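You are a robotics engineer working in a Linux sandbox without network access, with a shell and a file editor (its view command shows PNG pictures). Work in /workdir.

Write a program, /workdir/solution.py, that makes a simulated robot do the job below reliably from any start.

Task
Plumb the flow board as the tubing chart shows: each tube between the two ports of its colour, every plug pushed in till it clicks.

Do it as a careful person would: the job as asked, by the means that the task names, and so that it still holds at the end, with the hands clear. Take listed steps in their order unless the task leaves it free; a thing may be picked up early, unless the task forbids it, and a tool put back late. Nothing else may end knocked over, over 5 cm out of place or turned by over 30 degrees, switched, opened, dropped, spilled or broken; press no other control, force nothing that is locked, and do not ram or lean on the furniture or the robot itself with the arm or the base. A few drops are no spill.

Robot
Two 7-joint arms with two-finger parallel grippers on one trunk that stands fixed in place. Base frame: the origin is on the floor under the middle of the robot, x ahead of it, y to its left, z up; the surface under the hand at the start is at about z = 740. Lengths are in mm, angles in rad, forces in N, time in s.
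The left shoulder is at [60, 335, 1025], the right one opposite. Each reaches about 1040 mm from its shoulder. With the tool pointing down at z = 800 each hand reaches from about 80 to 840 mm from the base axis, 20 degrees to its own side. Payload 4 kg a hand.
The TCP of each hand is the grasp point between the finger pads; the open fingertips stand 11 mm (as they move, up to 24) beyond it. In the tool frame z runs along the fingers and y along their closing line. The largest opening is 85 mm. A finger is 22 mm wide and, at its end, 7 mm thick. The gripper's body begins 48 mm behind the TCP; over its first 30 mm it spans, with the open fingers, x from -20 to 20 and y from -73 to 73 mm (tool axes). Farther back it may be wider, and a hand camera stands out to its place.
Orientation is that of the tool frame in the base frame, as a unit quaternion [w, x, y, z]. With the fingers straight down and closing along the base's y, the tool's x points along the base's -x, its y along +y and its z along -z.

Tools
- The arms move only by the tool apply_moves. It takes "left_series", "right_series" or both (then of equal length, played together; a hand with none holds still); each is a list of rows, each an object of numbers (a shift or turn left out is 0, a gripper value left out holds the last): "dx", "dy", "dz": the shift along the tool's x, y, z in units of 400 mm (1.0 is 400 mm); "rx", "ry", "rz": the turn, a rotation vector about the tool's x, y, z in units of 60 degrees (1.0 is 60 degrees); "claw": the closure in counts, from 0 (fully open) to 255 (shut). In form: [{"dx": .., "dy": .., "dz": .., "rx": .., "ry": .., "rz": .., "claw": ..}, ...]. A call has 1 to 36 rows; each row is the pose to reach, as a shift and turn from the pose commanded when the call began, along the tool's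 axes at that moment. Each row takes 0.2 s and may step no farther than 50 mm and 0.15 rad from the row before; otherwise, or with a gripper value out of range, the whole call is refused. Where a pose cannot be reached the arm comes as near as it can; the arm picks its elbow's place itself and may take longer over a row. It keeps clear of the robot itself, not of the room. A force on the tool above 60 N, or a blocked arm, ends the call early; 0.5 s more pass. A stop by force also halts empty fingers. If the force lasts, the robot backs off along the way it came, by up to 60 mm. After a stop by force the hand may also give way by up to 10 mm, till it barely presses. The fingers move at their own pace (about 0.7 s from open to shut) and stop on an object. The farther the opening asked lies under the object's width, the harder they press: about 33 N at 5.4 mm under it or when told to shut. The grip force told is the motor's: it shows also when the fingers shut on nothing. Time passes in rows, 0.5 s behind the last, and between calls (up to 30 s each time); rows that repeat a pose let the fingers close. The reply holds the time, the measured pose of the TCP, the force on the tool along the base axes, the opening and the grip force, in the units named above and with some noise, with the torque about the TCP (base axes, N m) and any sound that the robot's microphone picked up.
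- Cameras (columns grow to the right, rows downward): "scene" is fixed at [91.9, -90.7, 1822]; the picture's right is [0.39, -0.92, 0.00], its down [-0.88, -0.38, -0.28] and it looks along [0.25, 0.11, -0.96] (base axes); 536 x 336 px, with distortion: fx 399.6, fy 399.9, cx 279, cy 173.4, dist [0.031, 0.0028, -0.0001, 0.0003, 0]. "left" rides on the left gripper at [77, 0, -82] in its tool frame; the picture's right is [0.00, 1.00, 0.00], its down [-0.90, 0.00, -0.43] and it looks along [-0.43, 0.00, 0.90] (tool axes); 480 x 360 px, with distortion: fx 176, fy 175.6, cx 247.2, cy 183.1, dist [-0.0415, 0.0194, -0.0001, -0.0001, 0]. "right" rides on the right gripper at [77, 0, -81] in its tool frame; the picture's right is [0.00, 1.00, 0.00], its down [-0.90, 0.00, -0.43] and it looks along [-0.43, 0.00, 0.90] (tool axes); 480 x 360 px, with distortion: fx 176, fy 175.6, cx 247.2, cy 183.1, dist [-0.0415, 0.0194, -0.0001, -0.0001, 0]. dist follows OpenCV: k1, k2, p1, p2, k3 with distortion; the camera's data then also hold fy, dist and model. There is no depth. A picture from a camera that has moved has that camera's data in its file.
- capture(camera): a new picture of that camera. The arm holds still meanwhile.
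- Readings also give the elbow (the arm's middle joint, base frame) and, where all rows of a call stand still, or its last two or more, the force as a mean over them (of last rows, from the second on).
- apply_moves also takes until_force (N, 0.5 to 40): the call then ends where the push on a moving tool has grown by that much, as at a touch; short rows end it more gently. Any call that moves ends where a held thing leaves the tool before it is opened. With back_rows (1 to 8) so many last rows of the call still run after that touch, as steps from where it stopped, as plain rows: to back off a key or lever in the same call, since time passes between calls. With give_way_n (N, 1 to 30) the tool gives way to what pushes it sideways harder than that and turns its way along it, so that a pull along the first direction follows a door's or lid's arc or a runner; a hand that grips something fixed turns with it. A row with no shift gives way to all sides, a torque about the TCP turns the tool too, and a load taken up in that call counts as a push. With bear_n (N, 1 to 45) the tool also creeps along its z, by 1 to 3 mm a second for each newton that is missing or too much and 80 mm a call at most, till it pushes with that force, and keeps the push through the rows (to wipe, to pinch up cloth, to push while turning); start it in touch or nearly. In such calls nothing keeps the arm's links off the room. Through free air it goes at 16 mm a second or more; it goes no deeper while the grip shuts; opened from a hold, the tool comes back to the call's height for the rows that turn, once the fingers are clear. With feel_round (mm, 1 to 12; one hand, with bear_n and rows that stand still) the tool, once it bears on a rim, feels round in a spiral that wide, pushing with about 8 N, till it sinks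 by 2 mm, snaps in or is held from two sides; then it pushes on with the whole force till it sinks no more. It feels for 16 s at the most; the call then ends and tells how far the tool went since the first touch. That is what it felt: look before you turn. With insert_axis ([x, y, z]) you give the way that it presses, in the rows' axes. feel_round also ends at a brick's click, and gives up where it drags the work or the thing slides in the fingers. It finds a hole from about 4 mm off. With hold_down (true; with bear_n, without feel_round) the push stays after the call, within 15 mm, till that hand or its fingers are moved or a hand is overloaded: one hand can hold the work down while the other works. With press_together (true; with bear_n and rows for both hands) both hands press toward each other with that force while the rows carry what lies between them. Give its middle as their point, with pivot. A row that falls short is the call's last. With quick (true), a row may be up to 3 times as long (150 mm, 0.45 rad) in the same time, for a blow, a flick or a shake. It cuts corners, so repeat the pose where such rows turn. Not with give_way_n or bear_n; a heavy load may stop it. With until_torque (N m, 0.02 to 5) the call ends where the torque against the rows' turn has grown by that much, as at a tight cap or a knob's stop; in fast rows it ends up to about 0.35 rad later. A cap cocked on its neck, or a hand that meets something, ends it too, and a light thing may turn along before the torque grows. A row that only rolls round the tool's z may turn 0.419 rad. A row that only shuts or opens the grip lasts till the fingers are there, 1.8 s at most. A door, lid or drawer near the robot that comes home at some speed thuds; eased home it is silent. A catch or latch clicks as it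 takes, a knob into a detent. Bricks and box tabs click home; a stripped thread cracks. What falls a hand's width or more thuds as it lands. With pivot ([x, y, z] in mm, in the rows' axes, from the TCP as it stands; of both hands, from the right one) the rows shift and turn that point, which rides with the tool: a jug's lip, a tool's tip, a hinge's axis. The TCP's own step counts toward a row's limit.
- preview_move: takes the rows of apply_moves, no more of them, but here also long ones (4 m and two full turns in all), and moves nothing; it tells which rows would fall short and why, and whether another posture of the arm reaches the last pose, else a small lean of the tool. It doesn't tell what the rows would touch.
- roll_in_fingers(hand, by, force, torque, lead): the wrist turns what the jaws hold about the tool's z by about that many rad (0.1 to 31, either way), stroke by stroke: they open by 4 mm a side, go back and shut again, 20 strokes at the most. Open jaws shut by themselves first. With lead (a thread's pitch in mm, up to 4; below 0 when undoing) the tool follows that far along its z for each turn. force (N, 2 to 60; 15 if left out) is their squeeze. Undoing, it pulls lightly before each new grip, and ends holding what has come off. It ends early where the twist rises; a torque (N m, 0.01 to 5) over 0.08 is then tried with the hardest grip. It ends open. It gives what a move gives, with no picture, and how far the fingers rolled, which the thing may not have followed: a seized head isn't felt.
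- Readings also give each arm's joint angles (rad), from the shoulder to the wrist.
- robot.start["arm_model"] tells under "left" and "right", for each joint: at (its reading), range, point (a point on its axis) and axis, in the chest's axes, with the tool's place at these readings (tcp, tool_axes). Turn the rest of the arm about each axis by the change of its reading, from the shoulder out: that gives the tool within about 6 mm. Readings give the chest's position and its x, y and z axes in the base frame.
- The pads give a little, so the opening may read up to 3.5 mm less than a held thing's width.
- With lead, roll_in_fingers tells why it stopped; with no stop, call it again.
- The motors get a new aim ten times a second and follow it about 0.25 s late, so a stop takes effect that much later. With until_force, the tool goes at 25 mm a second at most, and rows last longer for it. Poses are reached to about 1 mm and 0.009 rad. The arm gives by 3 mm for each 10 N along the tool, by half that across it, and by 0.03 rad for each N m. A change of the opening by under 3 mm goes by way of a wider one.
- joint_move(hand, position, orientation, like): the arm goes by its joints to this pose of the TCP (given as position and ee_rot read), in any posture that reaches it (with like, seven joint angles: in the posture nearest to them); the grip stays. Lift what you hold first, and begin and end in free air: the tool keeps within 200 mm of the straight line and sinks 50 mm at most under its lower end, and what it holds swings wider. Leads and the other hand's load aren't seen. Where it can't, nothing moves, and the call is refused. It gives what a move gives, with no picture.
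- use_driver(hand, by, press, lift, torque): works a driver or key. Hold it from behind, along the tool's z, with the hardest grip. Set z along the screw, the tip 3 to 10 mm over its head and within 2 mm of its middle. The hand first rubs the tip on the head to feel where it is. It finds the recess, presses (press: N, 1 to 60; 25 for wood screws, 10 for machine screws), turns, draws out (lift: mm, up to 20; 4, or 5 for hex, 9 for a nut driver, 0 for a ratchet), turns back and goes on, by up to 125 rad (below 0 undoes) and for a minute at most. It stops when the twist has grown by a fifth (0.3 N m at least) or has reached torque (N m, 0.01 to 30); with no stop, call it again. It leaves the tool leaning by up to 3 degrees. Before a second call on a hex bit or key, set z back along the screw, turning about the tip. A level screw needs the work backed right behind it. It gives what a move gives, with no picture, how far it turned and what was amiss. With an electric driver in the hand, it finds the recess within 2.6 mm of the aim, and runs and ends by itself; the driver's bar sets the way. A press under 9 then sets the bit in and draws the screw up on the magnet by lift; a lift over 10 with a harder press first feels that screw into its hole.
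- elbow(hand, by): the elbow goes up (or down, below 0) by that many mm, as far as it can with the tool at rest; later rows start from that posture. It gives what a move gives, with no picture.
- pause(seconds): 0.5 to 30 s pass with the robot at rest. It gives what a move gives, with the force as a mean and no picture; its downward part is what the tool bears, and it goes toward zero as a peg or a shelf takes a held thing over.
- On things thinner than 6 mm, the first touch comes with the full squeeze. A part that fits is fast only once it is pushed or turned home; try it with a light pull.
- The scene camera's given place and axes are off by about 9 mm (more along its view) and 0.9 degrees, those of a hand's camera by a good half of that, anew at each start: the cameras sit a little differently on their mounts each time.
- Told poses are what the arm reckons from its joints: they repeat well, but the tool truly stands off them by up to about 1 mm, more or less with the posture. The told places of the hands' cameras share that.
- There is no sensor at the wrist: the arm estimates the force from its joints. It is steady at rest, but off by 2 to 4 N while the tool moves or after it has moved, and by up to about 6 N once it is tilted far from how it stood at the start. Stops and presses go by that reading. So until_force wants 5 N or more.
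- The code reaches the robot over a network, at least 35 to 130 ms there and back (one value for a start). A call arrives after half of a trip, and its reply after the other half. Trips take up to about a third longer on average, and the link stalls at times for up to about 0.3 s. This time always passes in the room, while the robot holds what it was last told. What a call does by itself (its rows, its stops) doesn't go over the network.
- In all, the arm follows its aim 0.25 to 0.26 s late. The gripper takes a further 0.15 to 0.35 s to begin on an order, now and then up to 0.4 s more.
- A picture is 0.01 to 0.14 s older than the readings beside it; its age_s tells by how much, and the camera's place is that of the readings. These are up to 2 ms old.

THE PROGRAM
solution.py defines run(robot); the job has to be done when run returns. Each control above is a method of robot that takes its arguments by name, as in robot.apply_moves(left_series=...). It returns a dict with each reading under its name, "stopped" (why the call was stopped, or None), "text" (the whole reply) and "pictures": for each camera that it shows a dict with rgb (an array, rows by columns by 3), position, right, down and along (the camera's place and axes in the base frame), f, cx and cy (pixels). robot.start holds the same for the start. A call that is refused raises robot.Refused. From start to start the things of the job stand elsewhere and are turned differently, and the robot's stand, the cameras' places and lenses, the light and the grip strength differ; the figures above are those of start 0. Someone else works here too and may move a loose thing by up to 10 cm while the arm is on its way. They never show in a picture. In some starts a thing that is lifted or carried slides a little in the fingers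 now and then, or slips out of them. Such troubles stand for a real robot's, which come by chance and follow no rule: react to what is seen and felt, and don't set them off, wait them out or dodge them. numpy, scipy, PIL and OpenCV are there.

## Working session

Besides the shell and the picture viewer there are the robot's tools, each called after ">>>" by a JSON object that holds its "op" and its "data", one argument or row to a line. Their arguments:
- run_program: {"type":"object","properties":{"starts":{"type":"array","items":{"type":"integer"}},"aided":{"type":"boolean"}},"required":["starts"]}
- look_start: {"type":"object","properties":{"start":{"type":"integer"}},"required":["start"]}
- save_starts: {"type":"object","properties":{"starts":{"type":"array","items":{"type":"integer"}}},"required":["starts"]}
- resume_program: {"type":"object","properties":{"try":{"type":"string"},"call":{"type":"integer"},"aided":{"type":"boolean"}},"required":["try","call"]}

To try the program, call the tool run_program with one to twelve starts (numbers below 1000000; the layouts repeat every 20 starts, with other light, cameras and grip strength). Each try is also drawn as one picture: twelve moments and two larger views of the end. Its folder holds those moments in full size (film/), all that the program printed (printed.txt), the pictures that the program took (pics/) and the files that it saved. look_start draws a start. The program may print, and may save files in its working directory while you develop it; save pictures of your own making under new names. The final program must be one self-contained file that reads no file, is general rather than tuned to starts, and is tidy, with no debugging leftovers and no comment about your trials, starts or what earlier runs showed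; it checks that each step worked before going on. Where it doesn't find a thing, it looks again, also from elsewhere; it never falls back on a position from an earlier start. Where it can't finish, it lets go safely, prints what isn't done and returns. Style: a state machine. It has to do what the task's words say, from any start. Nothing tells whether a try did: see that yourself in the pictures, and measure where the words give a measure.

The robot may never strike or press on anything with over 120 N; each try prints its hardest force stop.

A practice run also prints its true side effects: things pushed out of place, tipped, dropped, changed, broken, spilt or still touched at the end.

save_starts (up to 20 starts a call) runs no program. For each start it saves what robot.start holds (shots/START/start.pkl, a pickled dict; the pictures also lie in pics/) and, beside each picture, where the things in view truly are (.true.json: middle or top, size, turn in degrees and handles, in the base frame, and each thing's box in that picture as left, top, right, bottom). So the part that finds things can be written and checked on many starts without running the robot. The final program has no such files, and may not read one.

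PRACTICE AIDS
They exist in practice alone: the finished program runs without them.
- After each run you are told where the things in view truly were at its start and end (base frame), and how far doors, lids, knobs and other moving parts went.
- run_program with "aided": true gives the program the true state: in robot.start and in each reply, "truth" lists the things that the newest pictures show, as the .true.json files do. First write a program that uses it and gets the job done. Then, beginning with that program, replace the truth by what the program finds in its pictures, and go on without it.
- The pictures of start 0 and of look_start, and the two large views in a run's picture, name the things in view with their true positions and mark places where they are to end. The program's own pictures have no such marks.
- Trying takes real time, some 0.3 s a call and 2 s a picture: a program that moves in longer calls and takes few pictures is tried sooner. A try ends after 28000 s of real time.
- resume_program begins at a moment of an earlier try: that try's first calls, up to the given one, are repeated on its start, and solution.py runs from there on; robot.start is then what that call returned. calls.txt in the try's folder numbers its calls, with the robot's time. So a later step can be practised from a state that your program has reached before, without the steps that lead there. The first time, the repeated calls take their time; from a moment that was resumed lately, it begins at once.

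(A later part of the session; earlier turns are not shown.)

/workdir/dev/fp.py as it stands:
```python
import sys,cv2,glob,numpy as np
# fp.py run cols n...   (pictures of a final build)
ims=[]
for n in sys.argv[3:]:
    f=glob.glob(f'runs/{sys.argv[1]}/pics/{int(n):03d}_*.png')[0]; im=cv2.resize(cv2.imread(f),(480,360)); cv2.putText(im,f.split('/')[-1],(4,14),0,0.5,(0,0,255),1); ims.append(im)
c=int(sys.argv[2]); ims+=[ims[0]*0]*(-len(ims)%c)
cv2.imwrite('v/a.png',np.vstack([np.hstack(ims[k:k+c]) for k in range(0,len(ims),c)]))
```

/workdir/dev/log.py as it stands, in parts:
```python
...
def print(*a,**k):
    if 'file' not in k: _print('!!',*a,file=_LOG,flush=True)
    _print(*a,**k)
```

>>> {"op": "run_program", "data": {
  "starts": [200,201,202,203,204,205,206,207,208,209],
  "aided": false
}}

```text
start 200: the program ran to its end; ended at 1172 s after 657 calls; force stops 1, the hardest at 166 N; side effects: none; picture: runs/036_start200/film.png
truly, at the start (base frame, mm): red tube middle [447.0, -254.0, 743.0]; red tube plug middle [359.0, -200.0, 747.0], turned 69.0 degrees; red tube plug middle [364.0, -244.0, 747.0], turned 137.0 degrees; yellow tube middle [515.0, -214.0, 743.0]; yellow tube plug middle [484.0, -60.0, 747.0], turned 8.0 degrees; yellow tube plug middle [546.0, -369.0, 747.0], turned -172.0 degrees; blue tube middle [442.0, -314.0, 743.0]; blue tube plug middle [345.0, -321.0, 747.0], turned 111.0 degrees; blue tube plug middle [369.0, -378.0, 747.0], turned 109.0 degrees; green tube middle [369.0, 415.0, 743.0]; green tube plug middle [282.0, 458.0, 747.0], turned 82.0 degrees; green tube plug middle [274.0, 392.0, 747.0], turned 82.0 degrees; black tube middle [392.0, 268.0, 743.0]; black tube plug middle [318.0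, 332.0, 747.0], turned 67.0 degrees; black tube plug middle [294.0, 271.0, 747.0], turned 67.0 degrees; tubing chart middle [682.0, 28.0, 873.0], turned -102.0 degrees
truly, at the end (base frame, mm): red tube middle [327.0, 109.0, 811.0]; red tube plug middle [324.0, 43.0, 796.0], turned -76.0 degrees; red tube plug middle [397.0, 95.0, 795.0], turned 53.0 degrees; yellow tube middle [322.0, 34.0, 828.0]; yellow tube plug middle [371.0, 35.0, 795.0], turned 71.0 degrees; yellow tube plug middle [363.0, -10.0, 796.0], turned -72.0 degrees; blue tube middle [413.0, -371.0, 751.0]; blue tube plug middle [434.0, -245.0, 747.0], turned 48.0 degrees; blue tube plug middle [330.0, -446.0, 747.0], turned -154.0 degrees; green tube middle [309.0, -189.0, 814.0]; green tube plug middle [383.0, -191.0, 795.0], turned -59.0 degrees; green tube plug middle [318.0, -120.0, 795.0], turned 62.0 degrees; black tube middle [251.0, -149.0, 825.0]; black tube plug middle [273.0, -68.0, 796.0], turned 61.0 degrees; black tube plug middle [311.0, -165.0, 795.0], turned -102.0 degrees; tubing chart middle [682.0, 28.0, 873.0], turned -102.0 degrees
pick_up (green): the plug slipped from the left hand
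plug_in (blue): the plug didn't click in the port 'column in'
plug_in (blue): the plug didn't click in the port 'column in'
The board has moved by up to 94 mm.
check: no plug is to be seen in column in
unplug (blue): the left hand didn't arrive: stopped in row 9 (left hand): the held thing left the tool; the commanded pose is now the measured one
recover (blue): the right hand didn't arrive: stopped in row 2 (left hand): the force on the tool passed its limit at 166 N (the readings are from after the stop); the commanded pose is now the measured one
pick_up (blue): the left hand shut to 0.0 mm, not on a plug
pick_up (blue): the left hand shut to 0.0 mm, not on a plug
catch (blue): the hanging plug doesn't stay between the fingers
catch (blue): the hanging plug doesn't stay between the fingers
catch (blue): the hanging plug doesn't stay between the fingers
Not plumbed: blue.

start 201: the program ran to its end; ended at 696 s after 382 calls; force stops 0; side effects: none; picture: runs/036_start201/film.png
truly, at the start (base frame, mm): red tube middle [532.0, -277.0, 744.0]; red tube plug middle [441.0, -242.0, 747.0], turned -94.0 degrees; red tube plug middle [439.0, -306.0, 747.0], turned -75.0 degrees; yellow tube middle [577.0, -278.0, 744.0]; yellow tube plug middle [537.0, -125.0, 747.0], turned 15.0 degrees; yellow tube plug middle [610.0, -432.0, 747.0], turned -167.0 degrees; blue tube middle [392.0, -321.0, 742.0]; blue tube plug middle [291.0, -295.0, 747.0], turned 118.0 degrees; blue tube plug middle [328.0, -350.0, 747.0], turned 122.0 degrees; green tube middle [417.0, 403.0, 743.0]; green tube plug middle [324.0, 433.0, 747.0], turned 90.0 degrees; green tube plug middle [326.0, 367.0, 747.0], turned 90.0 degrees; black tube middle [505.0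, 244.0, 743.0]; black tube plug middle [414.0, 280.0, 747.0], turned 86.0 degrees; black tube plug middle [413.0, 214.0, 747.0], turned 86.0 degrees; flow board middle [392.0, -3.0, 762.0], turned -89.0 degrees
truly, at the end (base frame, mm): red tube middle [420.0, 86.0, 818.0]; red tube plug middle [420.0, 138.0, 795.0], turned 90.0 degrees; red tube plug middle [358.0, 73.0, 795.0], turned -67.0 degrees; yellow tube middle [364.0, 80.0, 814.0]; yellow tube plug middle [404.0, 74.0, 795.0], turned 79.0 degrees; yellow tube plug middle [404.0, 28.0, 795.0], turned -68.0 degrees; blue tube middle [422.0, 31.0, 803.0]; blue tube plug middle [358.0, 27.0, 795.0], turned 21.0 degrees; blue tube plug middle [452.0, -22.0, 795.0], turned -71.0 degrees; green tube middle [407.0, -152.0, 871.0]; green tube plug middle [378.0, -88.0, 795.0], turned 71.0 degrees; green tube plug middle [455.0, -147.0, 795.0], turned -94.0 degrees; black tube middle [324.0, -108.0, 801.0]; black tube plug middle [379.0, -134.0, 795.0], turned -95.0 degrees; black tube plug middle [325.0, -45.0, 795.0], turned -160.0 degrees; flow board middle [392.0, -3.0, 762.0], turned -89.0 degrees
plug_in (red): the plug didn't click in the port 'injector 1'
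plug_in (red): the plug didn't click in the port 'injector 1'
All tubes are plumbed as the chart shows.

start 202: the program ran to its end; ended at 565 s after 331 calls; force stops 0; side effects: none; picture: runs/036_start202/film.png
truly, at the start (base frame, mm): red tube middle [559.0, -309.0, 744.0]; red tube plug middle [463.0, -290.0, 747.0], turned 98.0 degrees; red tube plug middle [473.0, -355.0, 747.0], turned 103.0 degrees; yellow tube middle [576.0, -371.0, 743.0]; yellow tube plug middle [573.0, -213.0, 747.0], turned 89.0 degrees; yellow tube plug middle [579.0, -529.0, 747.0], turned 178.0 degrees; blue tube middle [479.0, -414.0, 743.0]; blue tube plug middle [392.0, -371.0, 747.0], turned 81.0 degrees; blue tube plug middle [384.0, -436.0, 747.0], turned 81.0 degrees; green tube middle [555.0, 361.0, 743.0]; green tube plug middle [458.0, 367.0, 747.0], turned 104.0 degrees; green tube plug middle [476.0, 304.0, 747.0], turned 104.0 degrees; black tube middle [524.0, 244.0, 743.0]; black tube plug middle [427.0, 255.0, 747.0], turned 101.0 degrees; black tube plug middle [442.0, 191.0, 747.0], turned 101.0 degrees; flow board middle [439.0, -67.0, 762.0], turned -94.0 degrees
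truly, at the end (base frame, mm): red tube middle [482.0, 17.0, 841.0]; red tube plug middle [478.0, 71.0, 795.0], turned 80.0 degrees; red tube plug middle [411.0, 13.0, 796.0], turned -71.0 degrees; yellow tube middle [426.0, 27.0, 822.0]; yellow tube plug middle [457.0, 9.0, 796.0], turned 72.0 degrees; yellow tube plug middle [455.0, -37.0, 795.0], turned -70.0 degrees; blue tube middle [480.0, -24.0, 809.0]; blue tube plug middle [408.0, -34.0, 795.0], turned 91.0 degrees; blue tube plug middle [498.0, -90.0, 795.0], turned -71.0 degrees; green tube middle [446.0, -214.0, 873.0]; green tube plug middle [419.0, -150.0, 796.0], turned 70.0 degrees; green tube plug middle [490.0, -215.0, 795.0], turned -92.0 degrees; black tube middle [390.0, -168.0, 878.0]; black tube plug middle [369.0, -102.0, 795.0], turned 71.0 degrees; black tube plug middle [416.0, -196.0, 795.0], turned -85.0 degrees; tubing chart middle [726.0, -170.0, 873.0], turned -93.0 degrees
All tubes are plumbed as the chart shows.

start 203: the program ran to its end; ended at 528 s after 302 calls; force stops 0; side effects: none; picture: runs/036_start203/film.png
truly, at the start (base frame, mm): red tube middle [410.0, -332.0, 743.0]; red tube plug middle [312.0, -330.0, 747.0], turned 107.0 degrees; red tube plug middle [333.0, -392.0, 747.0], turned 106.0 degrees; yellow tube middle [472.0, -330.0, 743.0]; yellow tube plug middle [486.0, -173.0, 747.0], turned -8.0 degrees; yellow tube plug middle [456.0, -488.0, 747.0], turned -4.0 degrees; blue tube middle [452.0, -465.0, 746.0]; blue tube plug middle [400.0, -421.0, 747.0], turned 89.0 degrees; blue tube plug middle [401.0, -487.0, 747.0], turned 88.0 degrees; green tube middle [447.0, 288.0, 743.0]; green tube plug middle [364.0, 340.0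, 747.0], turned 76.0 degrees; green tube plug middle [350.0, 275.0, 747.0], turned 76.0 degrees; black tube middle [443.0, 189.0, 743.0]; black tube plug middle [346.0, 198.0, 747.0], turned 102.0 degrees; black tube plug middle [362.0, 134.0, 747.0], turned 103.0 degrees; tubing chart middle [640.0, -125.0, 873.0], turned -80.0 degrees
truly, at the end (base frame, mm): red tube middle [338.0, 24.0, 878.0]; red tube plug middle [376.0, 29.0, 795.0], turned 101.0 degrees; red tube plug middle [308.0, -28.0, 796.0], turned -70.0 degrees; yellow tube middle [328.0, -12.0, 813.0]; yellow tube plug middle [354.0, -32.0, 795.0], turned 54.0 degrees; yellow tube plug middle [350.0, -78.0, 795.0], turned -47.0 degrees; blue tube middle [378.0, -79.0, 819.0]; blue tube plug middle [304.0, -75.0, 795.0], turned 29.0 degrees; blue tube plug middle [393.0, -132.0, 795.0], turned -70.0 degrees; green tube middle [318.0, -261.0, 861.0]; green tube plug middle [383.0, -257.0, 795.0], turned -49.0 degrees; green tube plug middle [313.0, -191.0, 796.0], turned 70.0 degrees; black tube middle [266.0, -220.0, 869.0]; black tube plug middle [264.0, -142.0, 796.0], turned 71.0 degrees; black tube plug middle [309.0, -236.0, 795.0], turned -86.0 degrees; flow board middle [335.0, -108.0, 762.0], turned -95.0 degrees
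All tubes are plumbed as the chart shows.

start 204: the program ran to its end; ended at 566 s after 333 calls; force stops 0; side effects: none; picture: runs/036_start204/film.png
truly, at the start (base frame, mm): red tube middle [494.0, -227.0, 744.0]; red tube plug middle [396.0, -233.0, 747.0], turned 110.0 degrees; red tube plug middle [423.0, -293.0, 747.0], turned -172.0 degrees; yellow tube middle [542.0, -231.0, 743.0]; yellow tube plug middle [554.0, -74.0, 747.0], turned -4.0 degrees; yellow tube plug middle [525.0, -388.0, 747.0], turned 168.0 degrees; blue tube middle [393.0, -307.0, 743.0]; blue tube plug middle [296.0, -318.0, 747.0], turned 114.0 degrees; blue tube plug middle [325.0, -378.0, 747.0], turned 114.0 degrees; green tube middle [447.0, 356.0, 743.0]; green tube plug middle [365.0, 408.0, 747.0], turned 76.0 degrees; green tube plug middle [350.0, 344.0, 747.0], turned 76.0 degrees; black tube middle [477.0, 209.0, 743.0]; black tube plug middle [399.0, 269.0, 747.0], turned 70.0 degrees; black tube plug middle [379.0, 206.0, 747.0], turned 75.0 degrees; flow board middle [388.0, -8.0, 762.0], turned -84.0 degrees
truly, at the end (base frame, mm): red tube middle [380.0, 109.0, 880.0]; red tube plug middle [403.0, 134.0, 795.0], turned 95.0 degrees; red tube plug middle [347.0, 65.0, 796.0], turned -71.0 degrees; yellow tube middle [365.0, 84.0, 810.0]; yellow tube plug middle [392.0, 70.0, 795.0], turned 76.0 degrees; yellow tube plug middle [398.0, 24.0, 796.0], turned -70.0 degrees; blue tube middle [424.0, 37.0, 805.0]; blue tube plug middle [352.0, 19.0, 795.0], turned 92.0 degrees; blue tube plug middle [449.0, -22.0, 795.0], turned -70.0 degrees; green tube middle [413.0, -157.0, 869.0]; green tube plug middle [381.0, -94.0, 796.0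], turned 71.0 degrees; green tube plug middle [462.0, -146.0, 795.0], turned -96.0 degrees; black tube middle [388.0, -76.0, 804.0]; black tube plug middle [324.0, -55.0, 795.0], turned 59.0 degrees; black tube plug middle [386.0, -139.0, 795.0], turned -96.0 degrees; flow board middle [388.0, -8.0, 762.0], turned -84.0 degrees
All tubes are plumbed as the chart shows.

start 205: the program ran to its end; ended at 571 s after 332 calls; force stops 0; side effects: none; picture: runs/036_start205/film.png
truly, at the start (base frame, mm): red tube middle [510.0, -291.0, 743.0]; red tube plug middle [439.0, -224.0, 747.0], turned 64.0 degrees; red tube plug middle [413.0, -284.0, 747.0], turned 65.0 degrees; yellow tube middle [635.0, -298.0, 744.0]; yellow tube plug middle [648.0, -140.0, 747.0], turned -8.0 degrees; yellow tube plug middle [624.0, -455.0, 747.0], turned -107.0 degrees; blue tube middle [634.0, -349.0, 743.0]; blue tube plug middle [538.0, -320.0, 747.0], turned 92.0 degrees; blue tube plug middle [546.0, -391.0, 747.0], turned 93.0 degrees; green tube middle [563.0, 444.0, 743.0]; green tube plug middle [466.0, 430.0, 747.0], turned 116.0 degrees; green tube plug middle [497.0, 372.0, 747.0], turned 116.0 degrees; black tube middle [615.0, 306.0, 743.0]; black tube plug middle [517.0, 297.0, 747.0], turned 113.0 degrees; black tube plug middle [545.0, 237.0, 747.0], turned 113.0 degrees; flow board middle [486.0, 8.0, 762.0], turned -87.0 degrees
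truly, at the end (base frame, mm): red tube middle [514.0, 93.0, 852.0]; red tube plug middle [509.0, 149.0, 795.0], turned 83.0 degrees; red tube plug middle [449.0, 84.0, 796.0], turned -71.0 degrees; yellow tube middle [463.0, 101.0, 822.0]; yellow tube plug middle [495.0, 86.0, 795.0], turned 56.0 degrees; yellow tube plug middle [498.0, 40.0, 795.0], turned -52.0 degrees; blue tube middle [518.0, 46.0, 803.0]; blue tube plug middle [451.0, 38.0, 795.0], turned 89.0 degrees; blue tube plug middle [547.0, -9.0, 796.0], turned -18.0 degrees; green tube middle [479.0, -148.0, 820.0]; green tube plug middle [552.0, -134.0, 795.0], turned -50.0 degrees; green tube plug middle [475.0, -77.0, 795.0], turned 70.0 degrees; black tube middle [477.0, -61.0, 801.0]; black tube plug middle [420.0, -35.0, 795.0], turned 10.0 degrees; black tube plug middle [477.0, -122.0, 795.0], turned -85.0 degrees; flow board middle [486.0, 8.0, 762.0], turned -87.0 degrees
All tubes are plumbed as the chart shows.

start 206: the program ran to its end; ended at 547 s after 304 calls; force stops 0; side effects: none; picture: runs/036_start206/film.png
truly, at the start (base frame, mm): red tube middle [406.0, -253.0, 743.0]; red tube plug middle [313.0, -221.0, 747.0], turned 89.0 degrees; red tube plug middle [314.0, -287.0, 747.0], turned 88.0 degrees; yellow tube middle [580.0, -179.0, 743.0]; yellow tube plug middle [548.0, -24.0, 747.0], turned 8.0 degrees; yellow tube plug middle [611.0, -334.0, 747.0], turned -172.0 degrees; blue tube middle [466.0, -331.0, 743.0]; blue tube plug middle [407.0, -253.0, 747.0], turned 144.0 degrees; blue tube plug middle [371.0, -309.0, 747.0], turned 54.0 degrees; green tube middle [385.0, 357.0, 743.0]; green tube plug middle [289.0, 375.0, 747.0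], turned 97.0 degrees; green tube plug middle [299.0, 310.0, 747.0], turned 97.0 degrees; black tube middle [502.0, 276.0, 743.0]; black tube plug middle [404.0, 273.0, 747.0], turned 110.0 degrees; black tube plug middle [428.0, 212.0, 747.0], turned 110.0 degrees; flow board middle [371.0, -7.0, 762.0], turned -93.0 degrees
truly, at the end (base frame, mm): red tube middle [379.0, 118.0, 880.0]; red tube plug middle [410.0, 130.0, 795.0], turned 90.0 degrees; red tube plug middle [343.0, 72.0, 797.0], turned -70.0 degrees; yellow tube middle [343.0, 73.0, 821.0]; yellow tube plug middle [388.0, 68.0, 796.0], turned 85.0 degrees; yellow tube plug middle [386.0, 23.0, 795.0], turned -70.0 degrees; blue tube middle [412.0, 34.0, 808.0]; blue tube plug middle [340.0, 25.0, 795.0], turned 90.0 degrees; blue tube plug middle [430.0, -31.0, 795.0], turned -71.0 degrees; green tube middle [378.0, -160.0, 869.0]; green tube plug middle [351.0, -91.0, 795.0], turned 70.0 degrees; green tube plug middle [422.0, -156.0, 795.0], turned -99.0 degrees; black tube middle [319.0, -111.0, 878.0]; black tube plug middle [301.0, -43.0, 796.0], turned 71.0 degrees; black tube plug middle [348.0, -136.0, 795.0], turned -90.0 degrees; tubing chart middle [710.0, 78.0, 873.0], turned -101.0 degrees
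All tubes are plumbed as the chart shows.

start 207: the program ran to its end; ended at 652 s after 373 calls; force stops 0; side effects: none; picture: runs/036_start207/film.png
truly, at the start (base frame, mm): red tube middle [559.0, -226.0, 744.0]; red tube plug middle [463.0, -247.0, 747.0], turned 121.0 degrees; red tube plug middle [498.0, -303.0, 747.0], turned 125.0 degrees; yellow tube middle [591.0, -293.0, 743.0]; yellow tube plug middle [575.0, -136.0, 747.0], turned 93.0 degrees; yellow tube plug middle [607.0, -450.0, 747.0], turned -177.0 degrees; blue tube middle [489.0, -343.0, 742.0]; blue tube plug middle [391.0, -315.0, 747.0], turned 98.0 degrees; blue tube plug middle [404.0, -380.0, 747.0], turned 99.0 degrees; green tube middle [534.0, 354.0, 743.0]; green tube plug middle [446.0, 397.0, 747.0], turned 81.0 degrees; green tube plug middle [439.0, 332.0, 747.0], turned 82.0 degrees; black tube middle [438.0, 223.0, 743.0]; black tube plug middle [362.0, 285.0, 747.0], turned 69.0 degrees; black tube plug middle [341.0, 222.0, 747.0], turned 69.0 degrees; flow board middle [429.0, 0.0, 762.0], turned -95.0 degrees
truly, at the end (base frame, mm): red tube middle [467.0, 96.0, 808.0]; red tube plug middle [471.0, 136.0, 795.0], turned 93.0 degrees; red tube plug middle [403.0, 79.0, 795.0], turned -26.0 degrees; yellow tube middle [410.0, 87.0, 817.0]; yellow tube plug middle [445.0, 30.0, 796.0], turned -36.0 degrees; yellow tube plug middle [450.0, 75.0, 795.0], turned 46.0 degrees; blue tube middle [466.0, 36.0, 809.0]; blue tube plug middle [399.0, 34.0, 795.0], turned 70.0 degrees; blue tube plug middle [487.0, -26.0, 795.0], turned -71.0 degrees; green tube middle [432.0, -148.0, 873.0]; green tube plug middle [406.0, -83.0, 795.0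], turned 70.0 degrees; green tube plug middle [476.0, -150.0, 795.0], turned -92.0 degrees; black tube middle [376.0, -100.0, 877.0]; black tube plug middle [358.0, -34.0, 795.0], turned 70.0 degrees; black tube plug middle [402.0, -128.0, 795.0], turned -93.0 degrees; flow board middle [429.0, 0.0, 762.0], turned -95.0 degrees
plug_in (black): the plug slipped from the right hand
pick_up (yellow): the plug slipped from the right hand
plug_in (red): the plug didn't click in the port 'injector 1'
All tubes are plumbed as the chart shows.

start 208: the program ran to its end; ended at 568 s after 332 calls; force stops 0; side effects: none; picture: runs/036_start208/film.png
truly, at the start (base frame, mm): red tube middle [422.0, -266.0, 743.0]; red tube plug middle [336.0, -219.0, 747.0], turned 79.0 degrees; red tube plug middle [327.0, -284.0, 747.0], turned 78.0 degrees; yellow tube middle [490.0, -226.0, 744.0]; yellow tube plug middle [459.0, -71.0, 747.0], turned 9.0 degrees; yellow tube plug middle [522.0, -381.0, 747.0], turned -86.0 degrees; blue tube middle [502.0, -326.0, 743.0]; blue tube plug middle [413.0, -340.0, 747.0], turned 119.0 degrees; blue tube plug middle [423.0, -388.0, 747.0], turned 109.0 degrees; green tube middle [384.0, 368.0, 743.0]; green tube plug middle [314.0, 437.0, 747.0], turned 63.0 degrees; green tube plug middle [287.0, 377.0, 747.0], turned 63.0 degrees; black tube middle [343.0, 268.0, 743.0]; black tube plug middle [248.0, 291.0, 747.0], turned 94.0 degrees; black tube plug middle [255.0, 226.0, 747.0], turned 94.0 degrees; tubing chart middle [651.0, -28.0, 873.0], turned -80.0 degrees
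truly, at the end (base frame, mm): red tube middle [330.0, 136.0, 879.0]; red tube plug middle [364.0, 146.0, 795.0], turned 97.0 degrees; red tube plug middle [300.0, 84.0, 795.0], turned -71.0 degrees; yellow tube middle [315.0, 100.0, 821.0]; yellow tube plug middle [346.0, 84.0, 795.0], turned 51.0 degrees; yellow tube plug middle [346.0, 37.0, 795.0], turned -53.0 degrees; blue tube middle [315.0, -1.0, 800.0]; blue tube plug middle [392.0, -14.0, 795.0], turned -154.0 degrees; blue tube plug middle [300.0, 38.0, 795.0], turned 64.0 degrees; green tube middle [344.0, -139.0, 874.0]; green tube plug middle [316.0, -78.0, 795.0], turned 71.0 degrees; green tube plug middle [390.0, -139.0, 795.0], turned -91.0 degrees; black tube middle [333.0, -88.0, 835.0]; black tube plug middle [264.0, -32.0, 795.0], turned 71.0 degrees; black tube plug middle [315.0, -123.0, 795.0], turned -93.0 degrees; tubing chart middle [651.0, -28.0, 873.0], turned -80.0 degrees
plug_in (black): the plug slipped from the right hand
All tubes are plumbed as the chart shows.

start 209: the program ran to its end; ended at 538 s after 317 calls; force stops 0; side effects: none; picture: runs/036_start209/film.png
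truly, at the start (base frame, mm): red tube middle [476.0, -229.0, 743.0]; red tube plug middle [379.0, -243.0, 747.0], turned 117.0 degrees; red tube plug middle [411.0, -304.0, 747.0], turned -152.0 degrees; yellow tube middle [568.0, -289.0, 743.0]; yellow tube plug middle [525.0, -139.0, 747.0], turned 27.0 degrees; yellow tube plug middle [576.0, -445.0, 747.0], turned -5.0 degrees; blue tube middle [418.0, -320.0, 743.0]; blue tube plug middle [323.0, -345.0, 747.0], turned 122.0 degrees; blue tube plug middle [360.0, -399.0, 747.0], turned 122.0 degrees; green tube middle [493.0, 259.0, 744.0]; green tube plug middle [411.0, 311.0, 747.0], turned 76.0 degrees; green tube plug middle [396.0, 246.0, 747.0], turned 84.0 degrees; black tube middle [418.0, 246.0, 743.0]; black tube plug middle [333.0, 295.0, 747.0], turned 78.0 degrees; black tube plug middle [321.0, 230.0, 747.0], turned 78.0 degrees; tubing chart middle [711.0, -60.0, 873.0], turned -80.0 degrees
truly, at the end (base frame, mm): red tube middle [377.0, 129.0, 880.0]; red tube plug middle [409.0, 141.0, 795.0], turned 93.0 degrees; red tube plug middle [343.0, 83.0, 796.0], turned -70.0 degrees; yellow tube middle [353.0, 32.0, 809.0]; yellow tube plug middle [386.0, 34.0, 795.0], turned -98.0 degrees; yellow tube plug middle [389.0, 79.0, 796.0], turned 97.0 degrees; blue tube middle [411.0, 47.0, 812.0]; blue tube plug middle [340.0, 37.0, 795.0], turned 90.0 degrees; blue tube plug middle [430.0, -20.0, 795.0], turned -71.0 degrees; green tube middle [378.0, -142.0, 874.0]; green tube plug middle [350.0, -80.0, 795.0], turned 72.0 degrees; green tube plug middle [422.0, -145.0, 795.0], turned -91.0 degrees; black tube middle [322.0, -97.0, 878.0]; black tube plug middle [300.0, -32.0, 795.0],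 turned 71.0 degrees; black tube plug middle [348.0, -125.0, 795.0], turned -86.0 degrees; flow board middle [371.0, 4.0, 762.0], turned -94.0 degrees
All tubes are plumbed as the chart shows.
```

```bash
cd /workdir; cat > dev/caps.py <<'E'
import sys,glob
r=sys.argv[1]; calls=[l.split() for l in open(f'runs/{r}/calls.txt')]; caps=[c for c in calls if c[3]=='capture']
pics=[p.split('/')[-1][:-4] for p in sorted(glob.glob(f'runs/{r}/pics/*.png')) if '/000_' not in p]
lo,hi=(map(int,sys.argv[2:4]) if len(sys.argv)>2 else (0,9999))
print(' '.join(f'{c[0]}={p[:5]}' for c,p in zip(caps,pics) if lo<=int(c[0])<=hi))
E
python dev/caps.py 036_start200 140 420
```

```text
141=169_r 146=175_r 158=188_l 171=202_l 172=203_r 174=205_r 177=208_r 184=216_l 186=219_l 188=221_l 190=223_l 195=229_r 212=247_r 237=274_r 239=276_r 241=279_r 243=281_r 248=286_r 261=300_l 274=314_l 275=315_r 277=317_r 280=320_r 287=328_l 289=330_l 291=332_l 293=334_l 295=336_l 297=338_l 299=340_l 304=346_r 316=358_l 329=372_l 330=373_r 332=375_r 336=379_r 343=387_l 345=389_l 347=391_l 349=393_l 351=395_l 353=397_l 355=399_l 357=402_l 359=404_l 364=409_r 376=421_l 379=425_r 381=427_l 394=440_l 395=441_r 397=443_l 398=444_r 400=446_l 401=447_r 403=449_l 404=450_r 407=454_l 408=455_r
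```

View /workdir/runs/036_start200/film.png

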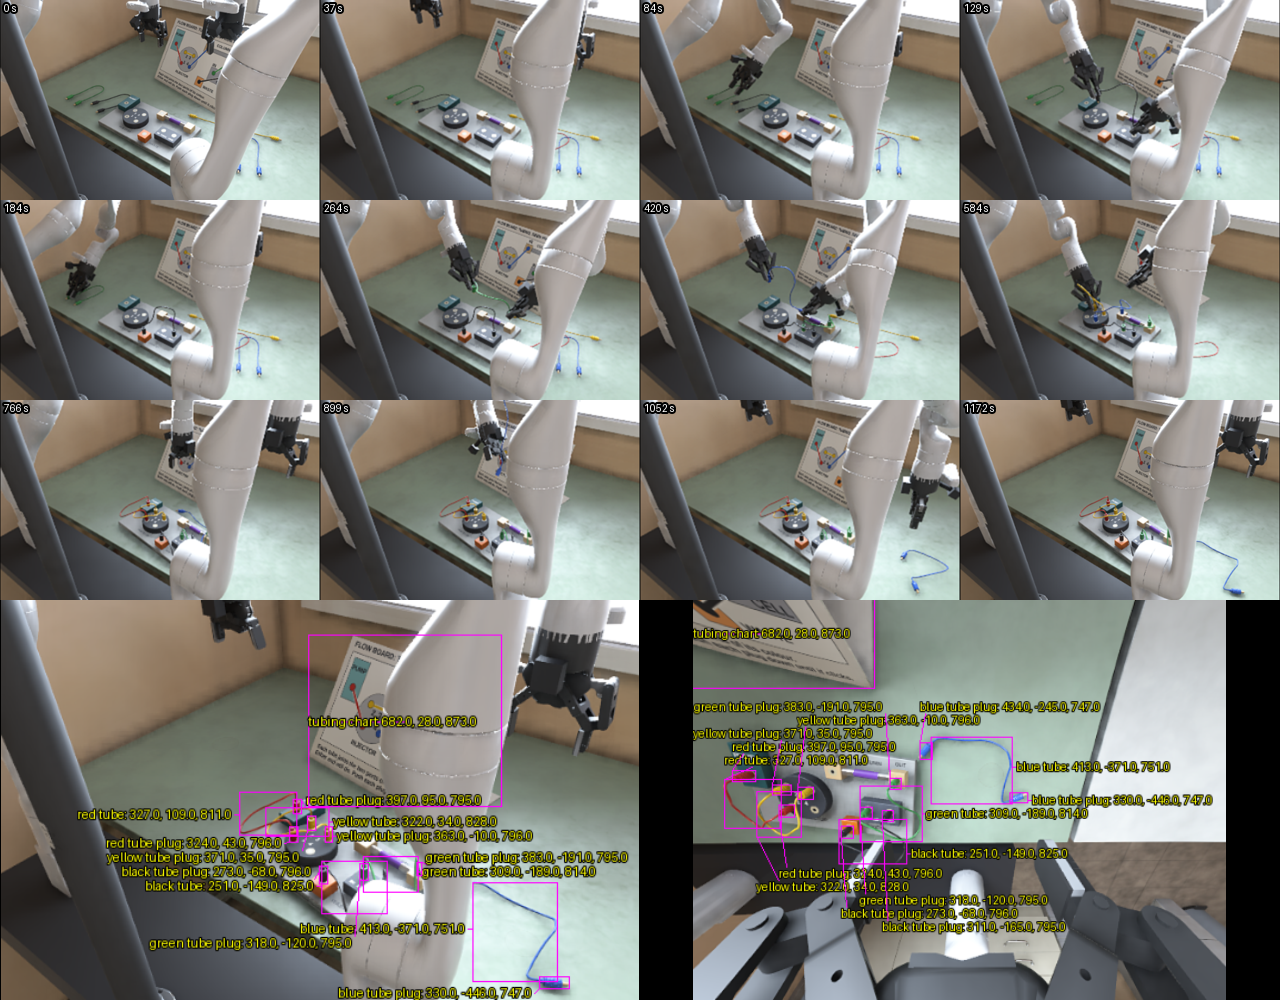

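```bash
cd /workdir && python dev/fp.py 036_start200 4 229 247 315 346 373 379 404 409 421 425 441 455; sed -n '360,380p;408,424p' runs/036_start200/calls.txt | tr '\n' ';'
```

```text
360 654.5 s apply_moves;361 655.7 s apply_moves;362 660.7 s apply_moves;363 665.7 s apply_moves;364 665.8 s capture;365 667.6 s apply_moves;366 668.6 s apply_moves;367 669.6 s apply_moves;368 670.6 s apply_moves;369 671.6 s apply_moves;370 672.6 s apply_moves;371 673.6 s apply_moves;372 674.4 s apply_moves;373 676.0 s apply_moves;374 678.0 s apply_moves;375 682.1 s apply_moves;376 682.2 s capture;377 685.3 s apply_moves;378 688.4 s joint_move;379 688.5 s capture;380 692.8 s apply_moves;408 722.1 s capture;409 726.2 s apply_moves;410 727.6 s apply_moves;411 729.8 s apply_moves;412 730.6 s apply_moves;413 731.8 s apply_moves;414 733.6 s apply_moves;415 735.9 s apply_moves;416 736.7 s apply_moves;417 737.9 s apply_moves;418 743.5 s apply_moves;419 745.7 s apply_moves;420 748.6 s joint_move;421 749.6 s apply_moves;422 750.4 s apply_moves;423 751.6 s joint_move;424 752.6 s apply_moves;
```

View /workdir/v/a.png

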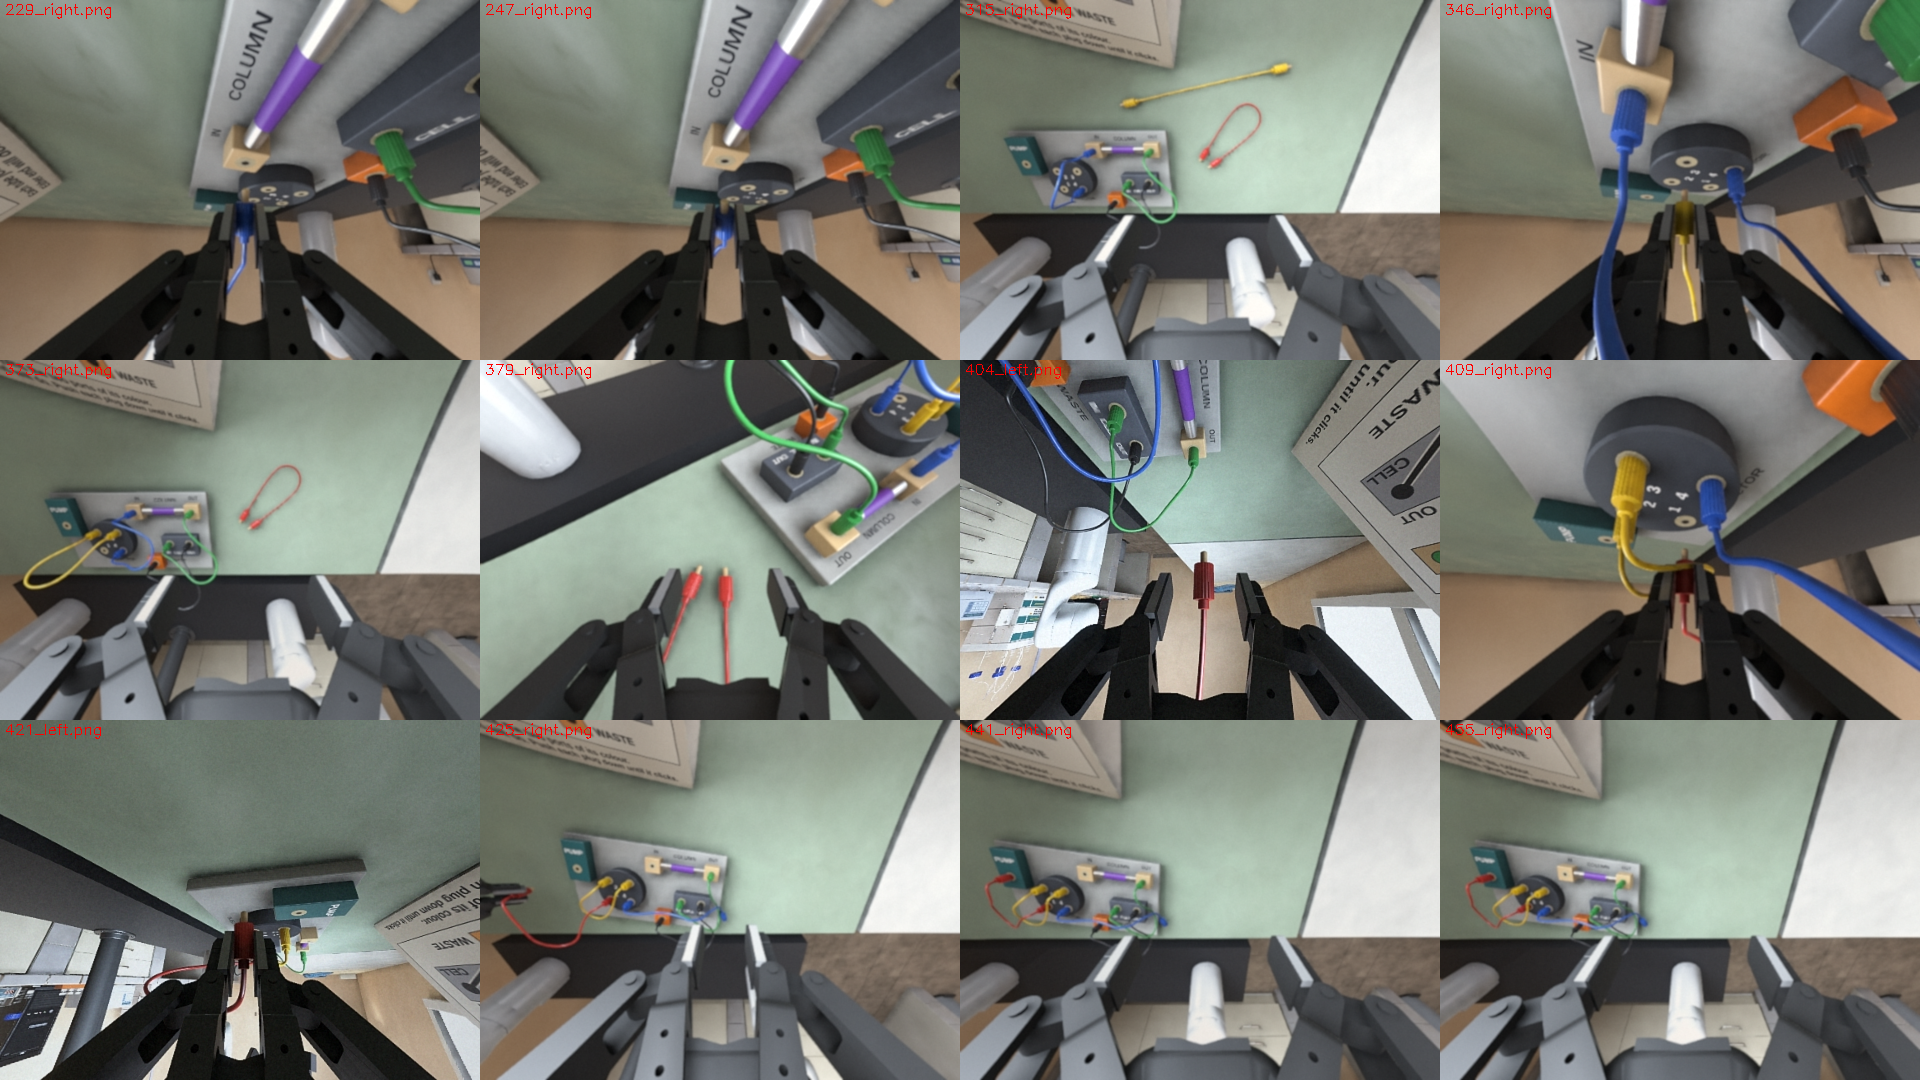

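```bash
cd /workdir; ls; ls runs/036_start200; sed -n 355,430p runs/036_start200/calls.txt | cut -c1-220
```

```text
dev
final_v6.py
final_v7.py
final_v8.py
lg.sh
mk.py
mont.py
pics
runs
sec.sh
shots
solution.py
src
src_v1
src_v2
src_v3
src_v4
src_v5
src_v6
src_v6b
src_v7
src_v8
start0
t.py
t2.py
tl.sh
tr.py
v
calls.txt
film
film.png
pics
printed.txt
solution.py
355 646.3 s capture
356 648.5 s apply_moves
357 648.6 s capture
358 653.0 s apply_moves
359 653.1 s capture
360 654.5 s apply_moves
361 655.7 s apply_moves
362 660.7 s apply_moves
363 665.7 s apply_moves
364 665.8 s capture
365 667.6 s apply_moves
366 668.6 s apply_moves
367 669.6 s apply_moves
368 670.6 s apply_moves
369 671.6 s apply_moves
370 672.6 s apply_moves
371 673.6 s apply_moves
372 674.4 s apply_moves
373 676.0 s apply_moves
374 678.0 s apply_moves
375 682.1 s apply_moves
376 682.2 s capture
377 685.3 s apply_moves
378 688.4 s joint_move
379 688.5 s capture
380 692.8 s apply_moves
381 692.9 s capture
382 694.7 s apply_moves
383 695.7 s apply_moves
384 696.7 s apply_moves
385 697.7 s apply_moves
386 698.7 s apply_moves
387 699.7 s apply_moves
388 700.6 s apply_moves
389 701.5 s apply_moves
390 703.3 s apply_moves
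391 705.4 s apply_moves
392 708.4 s apply_moves
393 710.1 s apply_moves
394 710.2 s capture
395 710.3 s capture
396 713.5 s apply_moves
397 713.6 s capture
398 713.7 s capture
399 716.5 s apply_moves
400 716.6 s capture
401 716.7 s capture
402 719.1 s apply_moves
403 719.2 s capture
404 719.3 s capture
405 720.8 s apply_moves
406 722.0 s apply_moves
407 722.0 s capture
408 722.1 s capture
409 726.2 s apply_moves
410 727.6 s apply_moves
411 729.8 s apply_moves
412 730.6 s apply_moves
413 731.8 s apply_moves
414 733.6 s apply_moves
415 735.9 s apply_moves
416 736.7 s apply_moves
417 737.9 s apply_moves
418 743.5 s apply_moves
419 745.7 s apply_moves
420 748.6 s joint_move
421 749.6 s apply_moves
422 750.4 s apply_moves
423 751.6 s joint_move
424 752.6 s apply_moves
425 753.6 s apply_moves
426 754.8 s apply_moves
427 754.9 s capture
428 755.0 s capture
429 766.4 s apply_moves
430 766.5 s capture
```

```bash
cd /workdir; cat src/c_robot.py
```

```text
# ---------------------------------------------------------------- the robot

OPEN, SHUT = 85.0, 0.0
PAD_CORNER = np.array([11.0, 0.0, 24.0])
ROW_SHIFT, ROW_TURN, ROWS_PER_CALL = 42.0, 7.5, 22
SWING_ROWS = 5  # a hanging tube's period; moves that are smoothed over it don't set it swinging
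SHOULDER = np.array([60.0, 335.0, 1025.0])
UPPER_ARM, FOREARM, WRIST, WRIST_REACH = 420.0, 315.0, 310.0, (290.0, 640.0)
ELBOW_OUT = 65.0  # nearer to the shoulder's axis than this, the elbow starts to wander round it


class Setback(Exception):
    """A step didn't work out."""


def pose(place, heading, lean=0.0, point=(0, 0, 0), roll=0.0):
    """The pose (TCP, heading, roll, lean) that brings a point of the tool frame to `place`."""
    return np.array([*(place - tool_axes(heading, roll, lean) @ point), heading, roll, lean])


def shifted(goal, shift):
    return goal + np.append(shift, (0, 0, 0))


class Hand:
    """One arm's readings, its camera's calibration and what it holds."""

    def __init__(self, name, side):
        self.name, self.side = name, side
        self.heading = 0.0
        self.mount, self.gains = np.zeros(6), np.ones(3)
        self.board = None  # the board's frame as this arm reckons it
        self.plug = None  # the held plug, in the tool frame
        self.ready = False  # whether that plug is held so that it can be pushed in

    def read(self, reply):
        if f"{self.name}_position" not in reply:
            return
        self.position = np.array(reply[f"{self.name}_position"])
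        self.axes = Rotation.from_quat(np.roll(reply[f"{self.name}_ee_rot"], -1)).as_matrix()
        self.width, self.joints = reply[f"{self.name}_width"], reply[f"{self.name}_joint angles"]
        heading, self.roll, self.lean = Rotation.from_matrix(self.axes @ FINGERS_DOWN).as_euler("ZXY", True)
        self.heading += wrapped(heading - self.heading)
        self.ready = self.ready and self.on_plug
        if not (self.on_plug or self.on_tube):
            self.plug = None

    @property
    def pose(self):
        return pose(self.position, self.heading, self.lean, roll=self.roll)

    @property
    def on_plug(self):
        return -3.5 < self.width - 2 * BODY[2] < 1.5

    @property
    def on_tube(self):
        return 1 < self.width <= 2 * BODY[2] - 3.5

    @property
    def twisted(self):
        """Whether the elbow has swung far round or the wrist has flipped."""
        return abs(self.joints[2]) > 1.5 or self.joints[5] < 0

    @property
    def tip(self):
        return self.position + self.axes @ self.plug.tip

    @property
    def slant(self):
        """The lean at which the held plug points straight down."""
        return np.degrees(np.arctan2(self.plug.axis[0], self.plug.axis[2]))

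    def hold(self, plug):
        """Note that the hand has this plug; the pads centre it and turn it into their plane."""
        flat = np.array([1, 0, 1])
        self.plug = Plug((plug.middle - self.position) @ self.axes * flat, unit(plug.axis @ self.axes * flat))
        pads_end = (PAD_CORNER - self.plug.middle) @ self.plug.axis
        self.ready = self.on_plug and 5 < self.slant < 55 and 2 < pads_end < BODY[1]

    def wrist(self, goal):
        """Where the wrist is in a pose, from the shoulder."""
        return goal[:3] - WRIST * tool_axes(*goal[3:])[:, 2] - SHOULDER * (1, self.side, 1)

    def eased(self, goal):
        """A pose, shifted so that the wrist is neither too near the shoulder nor too far from it."""
        wrist = self.wrist(goal)
        out = np.linalg.norm(wrist[:2])
        near, far = np.sqrt(np.maximum(np.square(WRIST_REACH) - wrist[2] ** 2, 0))
        near = max(near, ELBOW_OUT + np.sqrt(max(FOREARM ** 2 - (UPPER_ARM - wrist[2]) ** 2, 0)))
        return shifted(goal, (np.clip(out, near, far) - out) * level(heading_of(wrist)))

    def row(self, goal, width):
        """The row of apply_moves that leads from here to a pose."""
        shift = (goal[:3] - self.position) @ self.axes / 400
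        twist = Rotation.from_matrix(self.axes.T @ tool_axes(*goal[3:])).as_rotvec(degrees=True) / 60
        row = dict(zip(("dx", "dy", "dz", "rx", "ry", "rz"), map(float, (*shift, *twist))))
        return row if width is None else {**row, "claw": claw(width)}


def claw(width):
    return round(255 * max(1 - width / OPEN, 0))


class Rig:
    """The robot's controls, in poses of the base frame."""

    def __init__(self, robot):
        self.robot = robot
        self.hands = (Hand("left", 1), Hand("right", -1))
        self.heard = Counter()
        for hand in self.hands:
            hand.read(robot.start)

    def other(self, hand):
        return self.hands[hand is self.hands[0]]

    def call(self, control, **arguments):
        try:
            reply = getattr(self.robot, control)(**arguments)
        except self.robot.Refused as refusal:
            raise Setback(f"{control} was refused: {refusal}") from refusal
        self.heard.update(re.findall(r"\w+", str(reply.get("heard"))))
        for hand in self.hands:
            hand.read(reply)
        return reply

    def capture(self, camera):
        return self.call("capture", camera=camera)["pictures"][camera]

    def look(self, hand):
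        return View(self.capture(hand.name), hand.mount, hand.gains, (hand.position, hand.axes, hand.width))

    def move(self, *legs, widths=None, step=ROW_SHIFT, hold=0, touching=False, **options):
        """Go through the legs, each {hand: pose}; unless `touching`, the hands have to arrive."""
        rows = [{hand: hand.pose for leg in legs for hand in leg}]
        holders = {hand: hand.width for hand in rows[0] if hand.plug}
        for leg in legs:
            start = rows[-1]
            ways = {hand: leg.get(hand, start[hand]) - start[hand] for hand in start}
            count = 1 + int(max(max(np.linalg.norm(way[:3]) / step, np.linalg.norm(way[3:]) / ROW_TURN)
                                for way in ways.values()))
            rows += [{hand: start[hand] + ways[hand] * (k + 1) / count for hand in start} for k in range(count)]
        if holders and not touching:
            padded = rows[:1] * (SWING_ROWS - 1) + rows + rows[-1:] * (SWING_ROWS - 1)
            rows = [{hand: np.mean([row[hand] for row in padded[k:k + SWING_ROWS]], axis=0) for hand in rows[0]}
                    for k in range(len(rows) + SWING_ROWS - 1)]
        rows = rows[1:] + rows[-1:] * hold
        for first in range(0, len(rows), ROWS_PER_CALL):
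            part = rows[first:first + ROWS_PER_CALL]
            series = {f"{hand.name}_series": [hand.row(row[hand], (widths or {}).get(hand)) for row in part]
                      for hand in part[0]}
            reply = self.call("apply_moves", **series, **options)
            for hand, goal in part[-1].items():
                if hand in holders and (not hand.plug or hand.width < holders[hand] - 3):
                    raise Setback(f"the plug slipped from the {hand.name} hand")
                if not touching and (reply["stopped"] or np.abs(hand.pose - goal).max() > 8):
                    raise Setback(f"the {hand.name} hand didn't arrive: {reply['stopped'] or 'out of reach'}")

    def nudge(self, hand, shift, **options):
        """Shift the hand's aim, whether or not the hand can follow."""
        self.move({hand: shifted(hand.pose, shift)}, touching=True, **options)

    def grip(self, hand, width):
        self.call("apply_moves", **{f"{hand.name}_series": [{"claw": claw(width)}]})

    def take(self, hand, plug, by_tube=False):
        self.grip(hand, SHUT)
        if not (hand.on_plug or by_tube and hand.on_tube):
            raise Setback(f"the {hand.name} hand shut to {hand.width} mm, not on a plug")
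        hand.hold(plug)

    def reaches(self, hand, *goals):
        """Whether the arm can go through these poses."""
        way = np.vstack([np.linspace(a, b, 5)[1:] for a, b in itertools.pairwise((hand.pose, *goals))])
        series = {f"{hand.name}_series": [hand.row(row, None) for row in way]}
        return "fall short" not in self.call("preview_move", **series)["text"]

    def straighten(self, hand, goal):
        """Bring the hand to a pose by its joints, so that the elbow is up and the wrist unwound."""
        quaternion = np.roll(Rotation.from_matrix(tool_axes(*goal[3:])).as_quat(), 1)
        swing, twist = -hand.side * np.radians([heading_of(hand.wrist(goal)), goal[3]])
        self.call("joint_move", hand=hand.name, position=goal[:3].tolist(), orientation=quaternion.tolist(),
                  like=[float(swing), 0.25, 0.0, 1.5, 0.0, 1.4, float(twist - swing)])
        hand.heading = wrapped(hand.heading)
```

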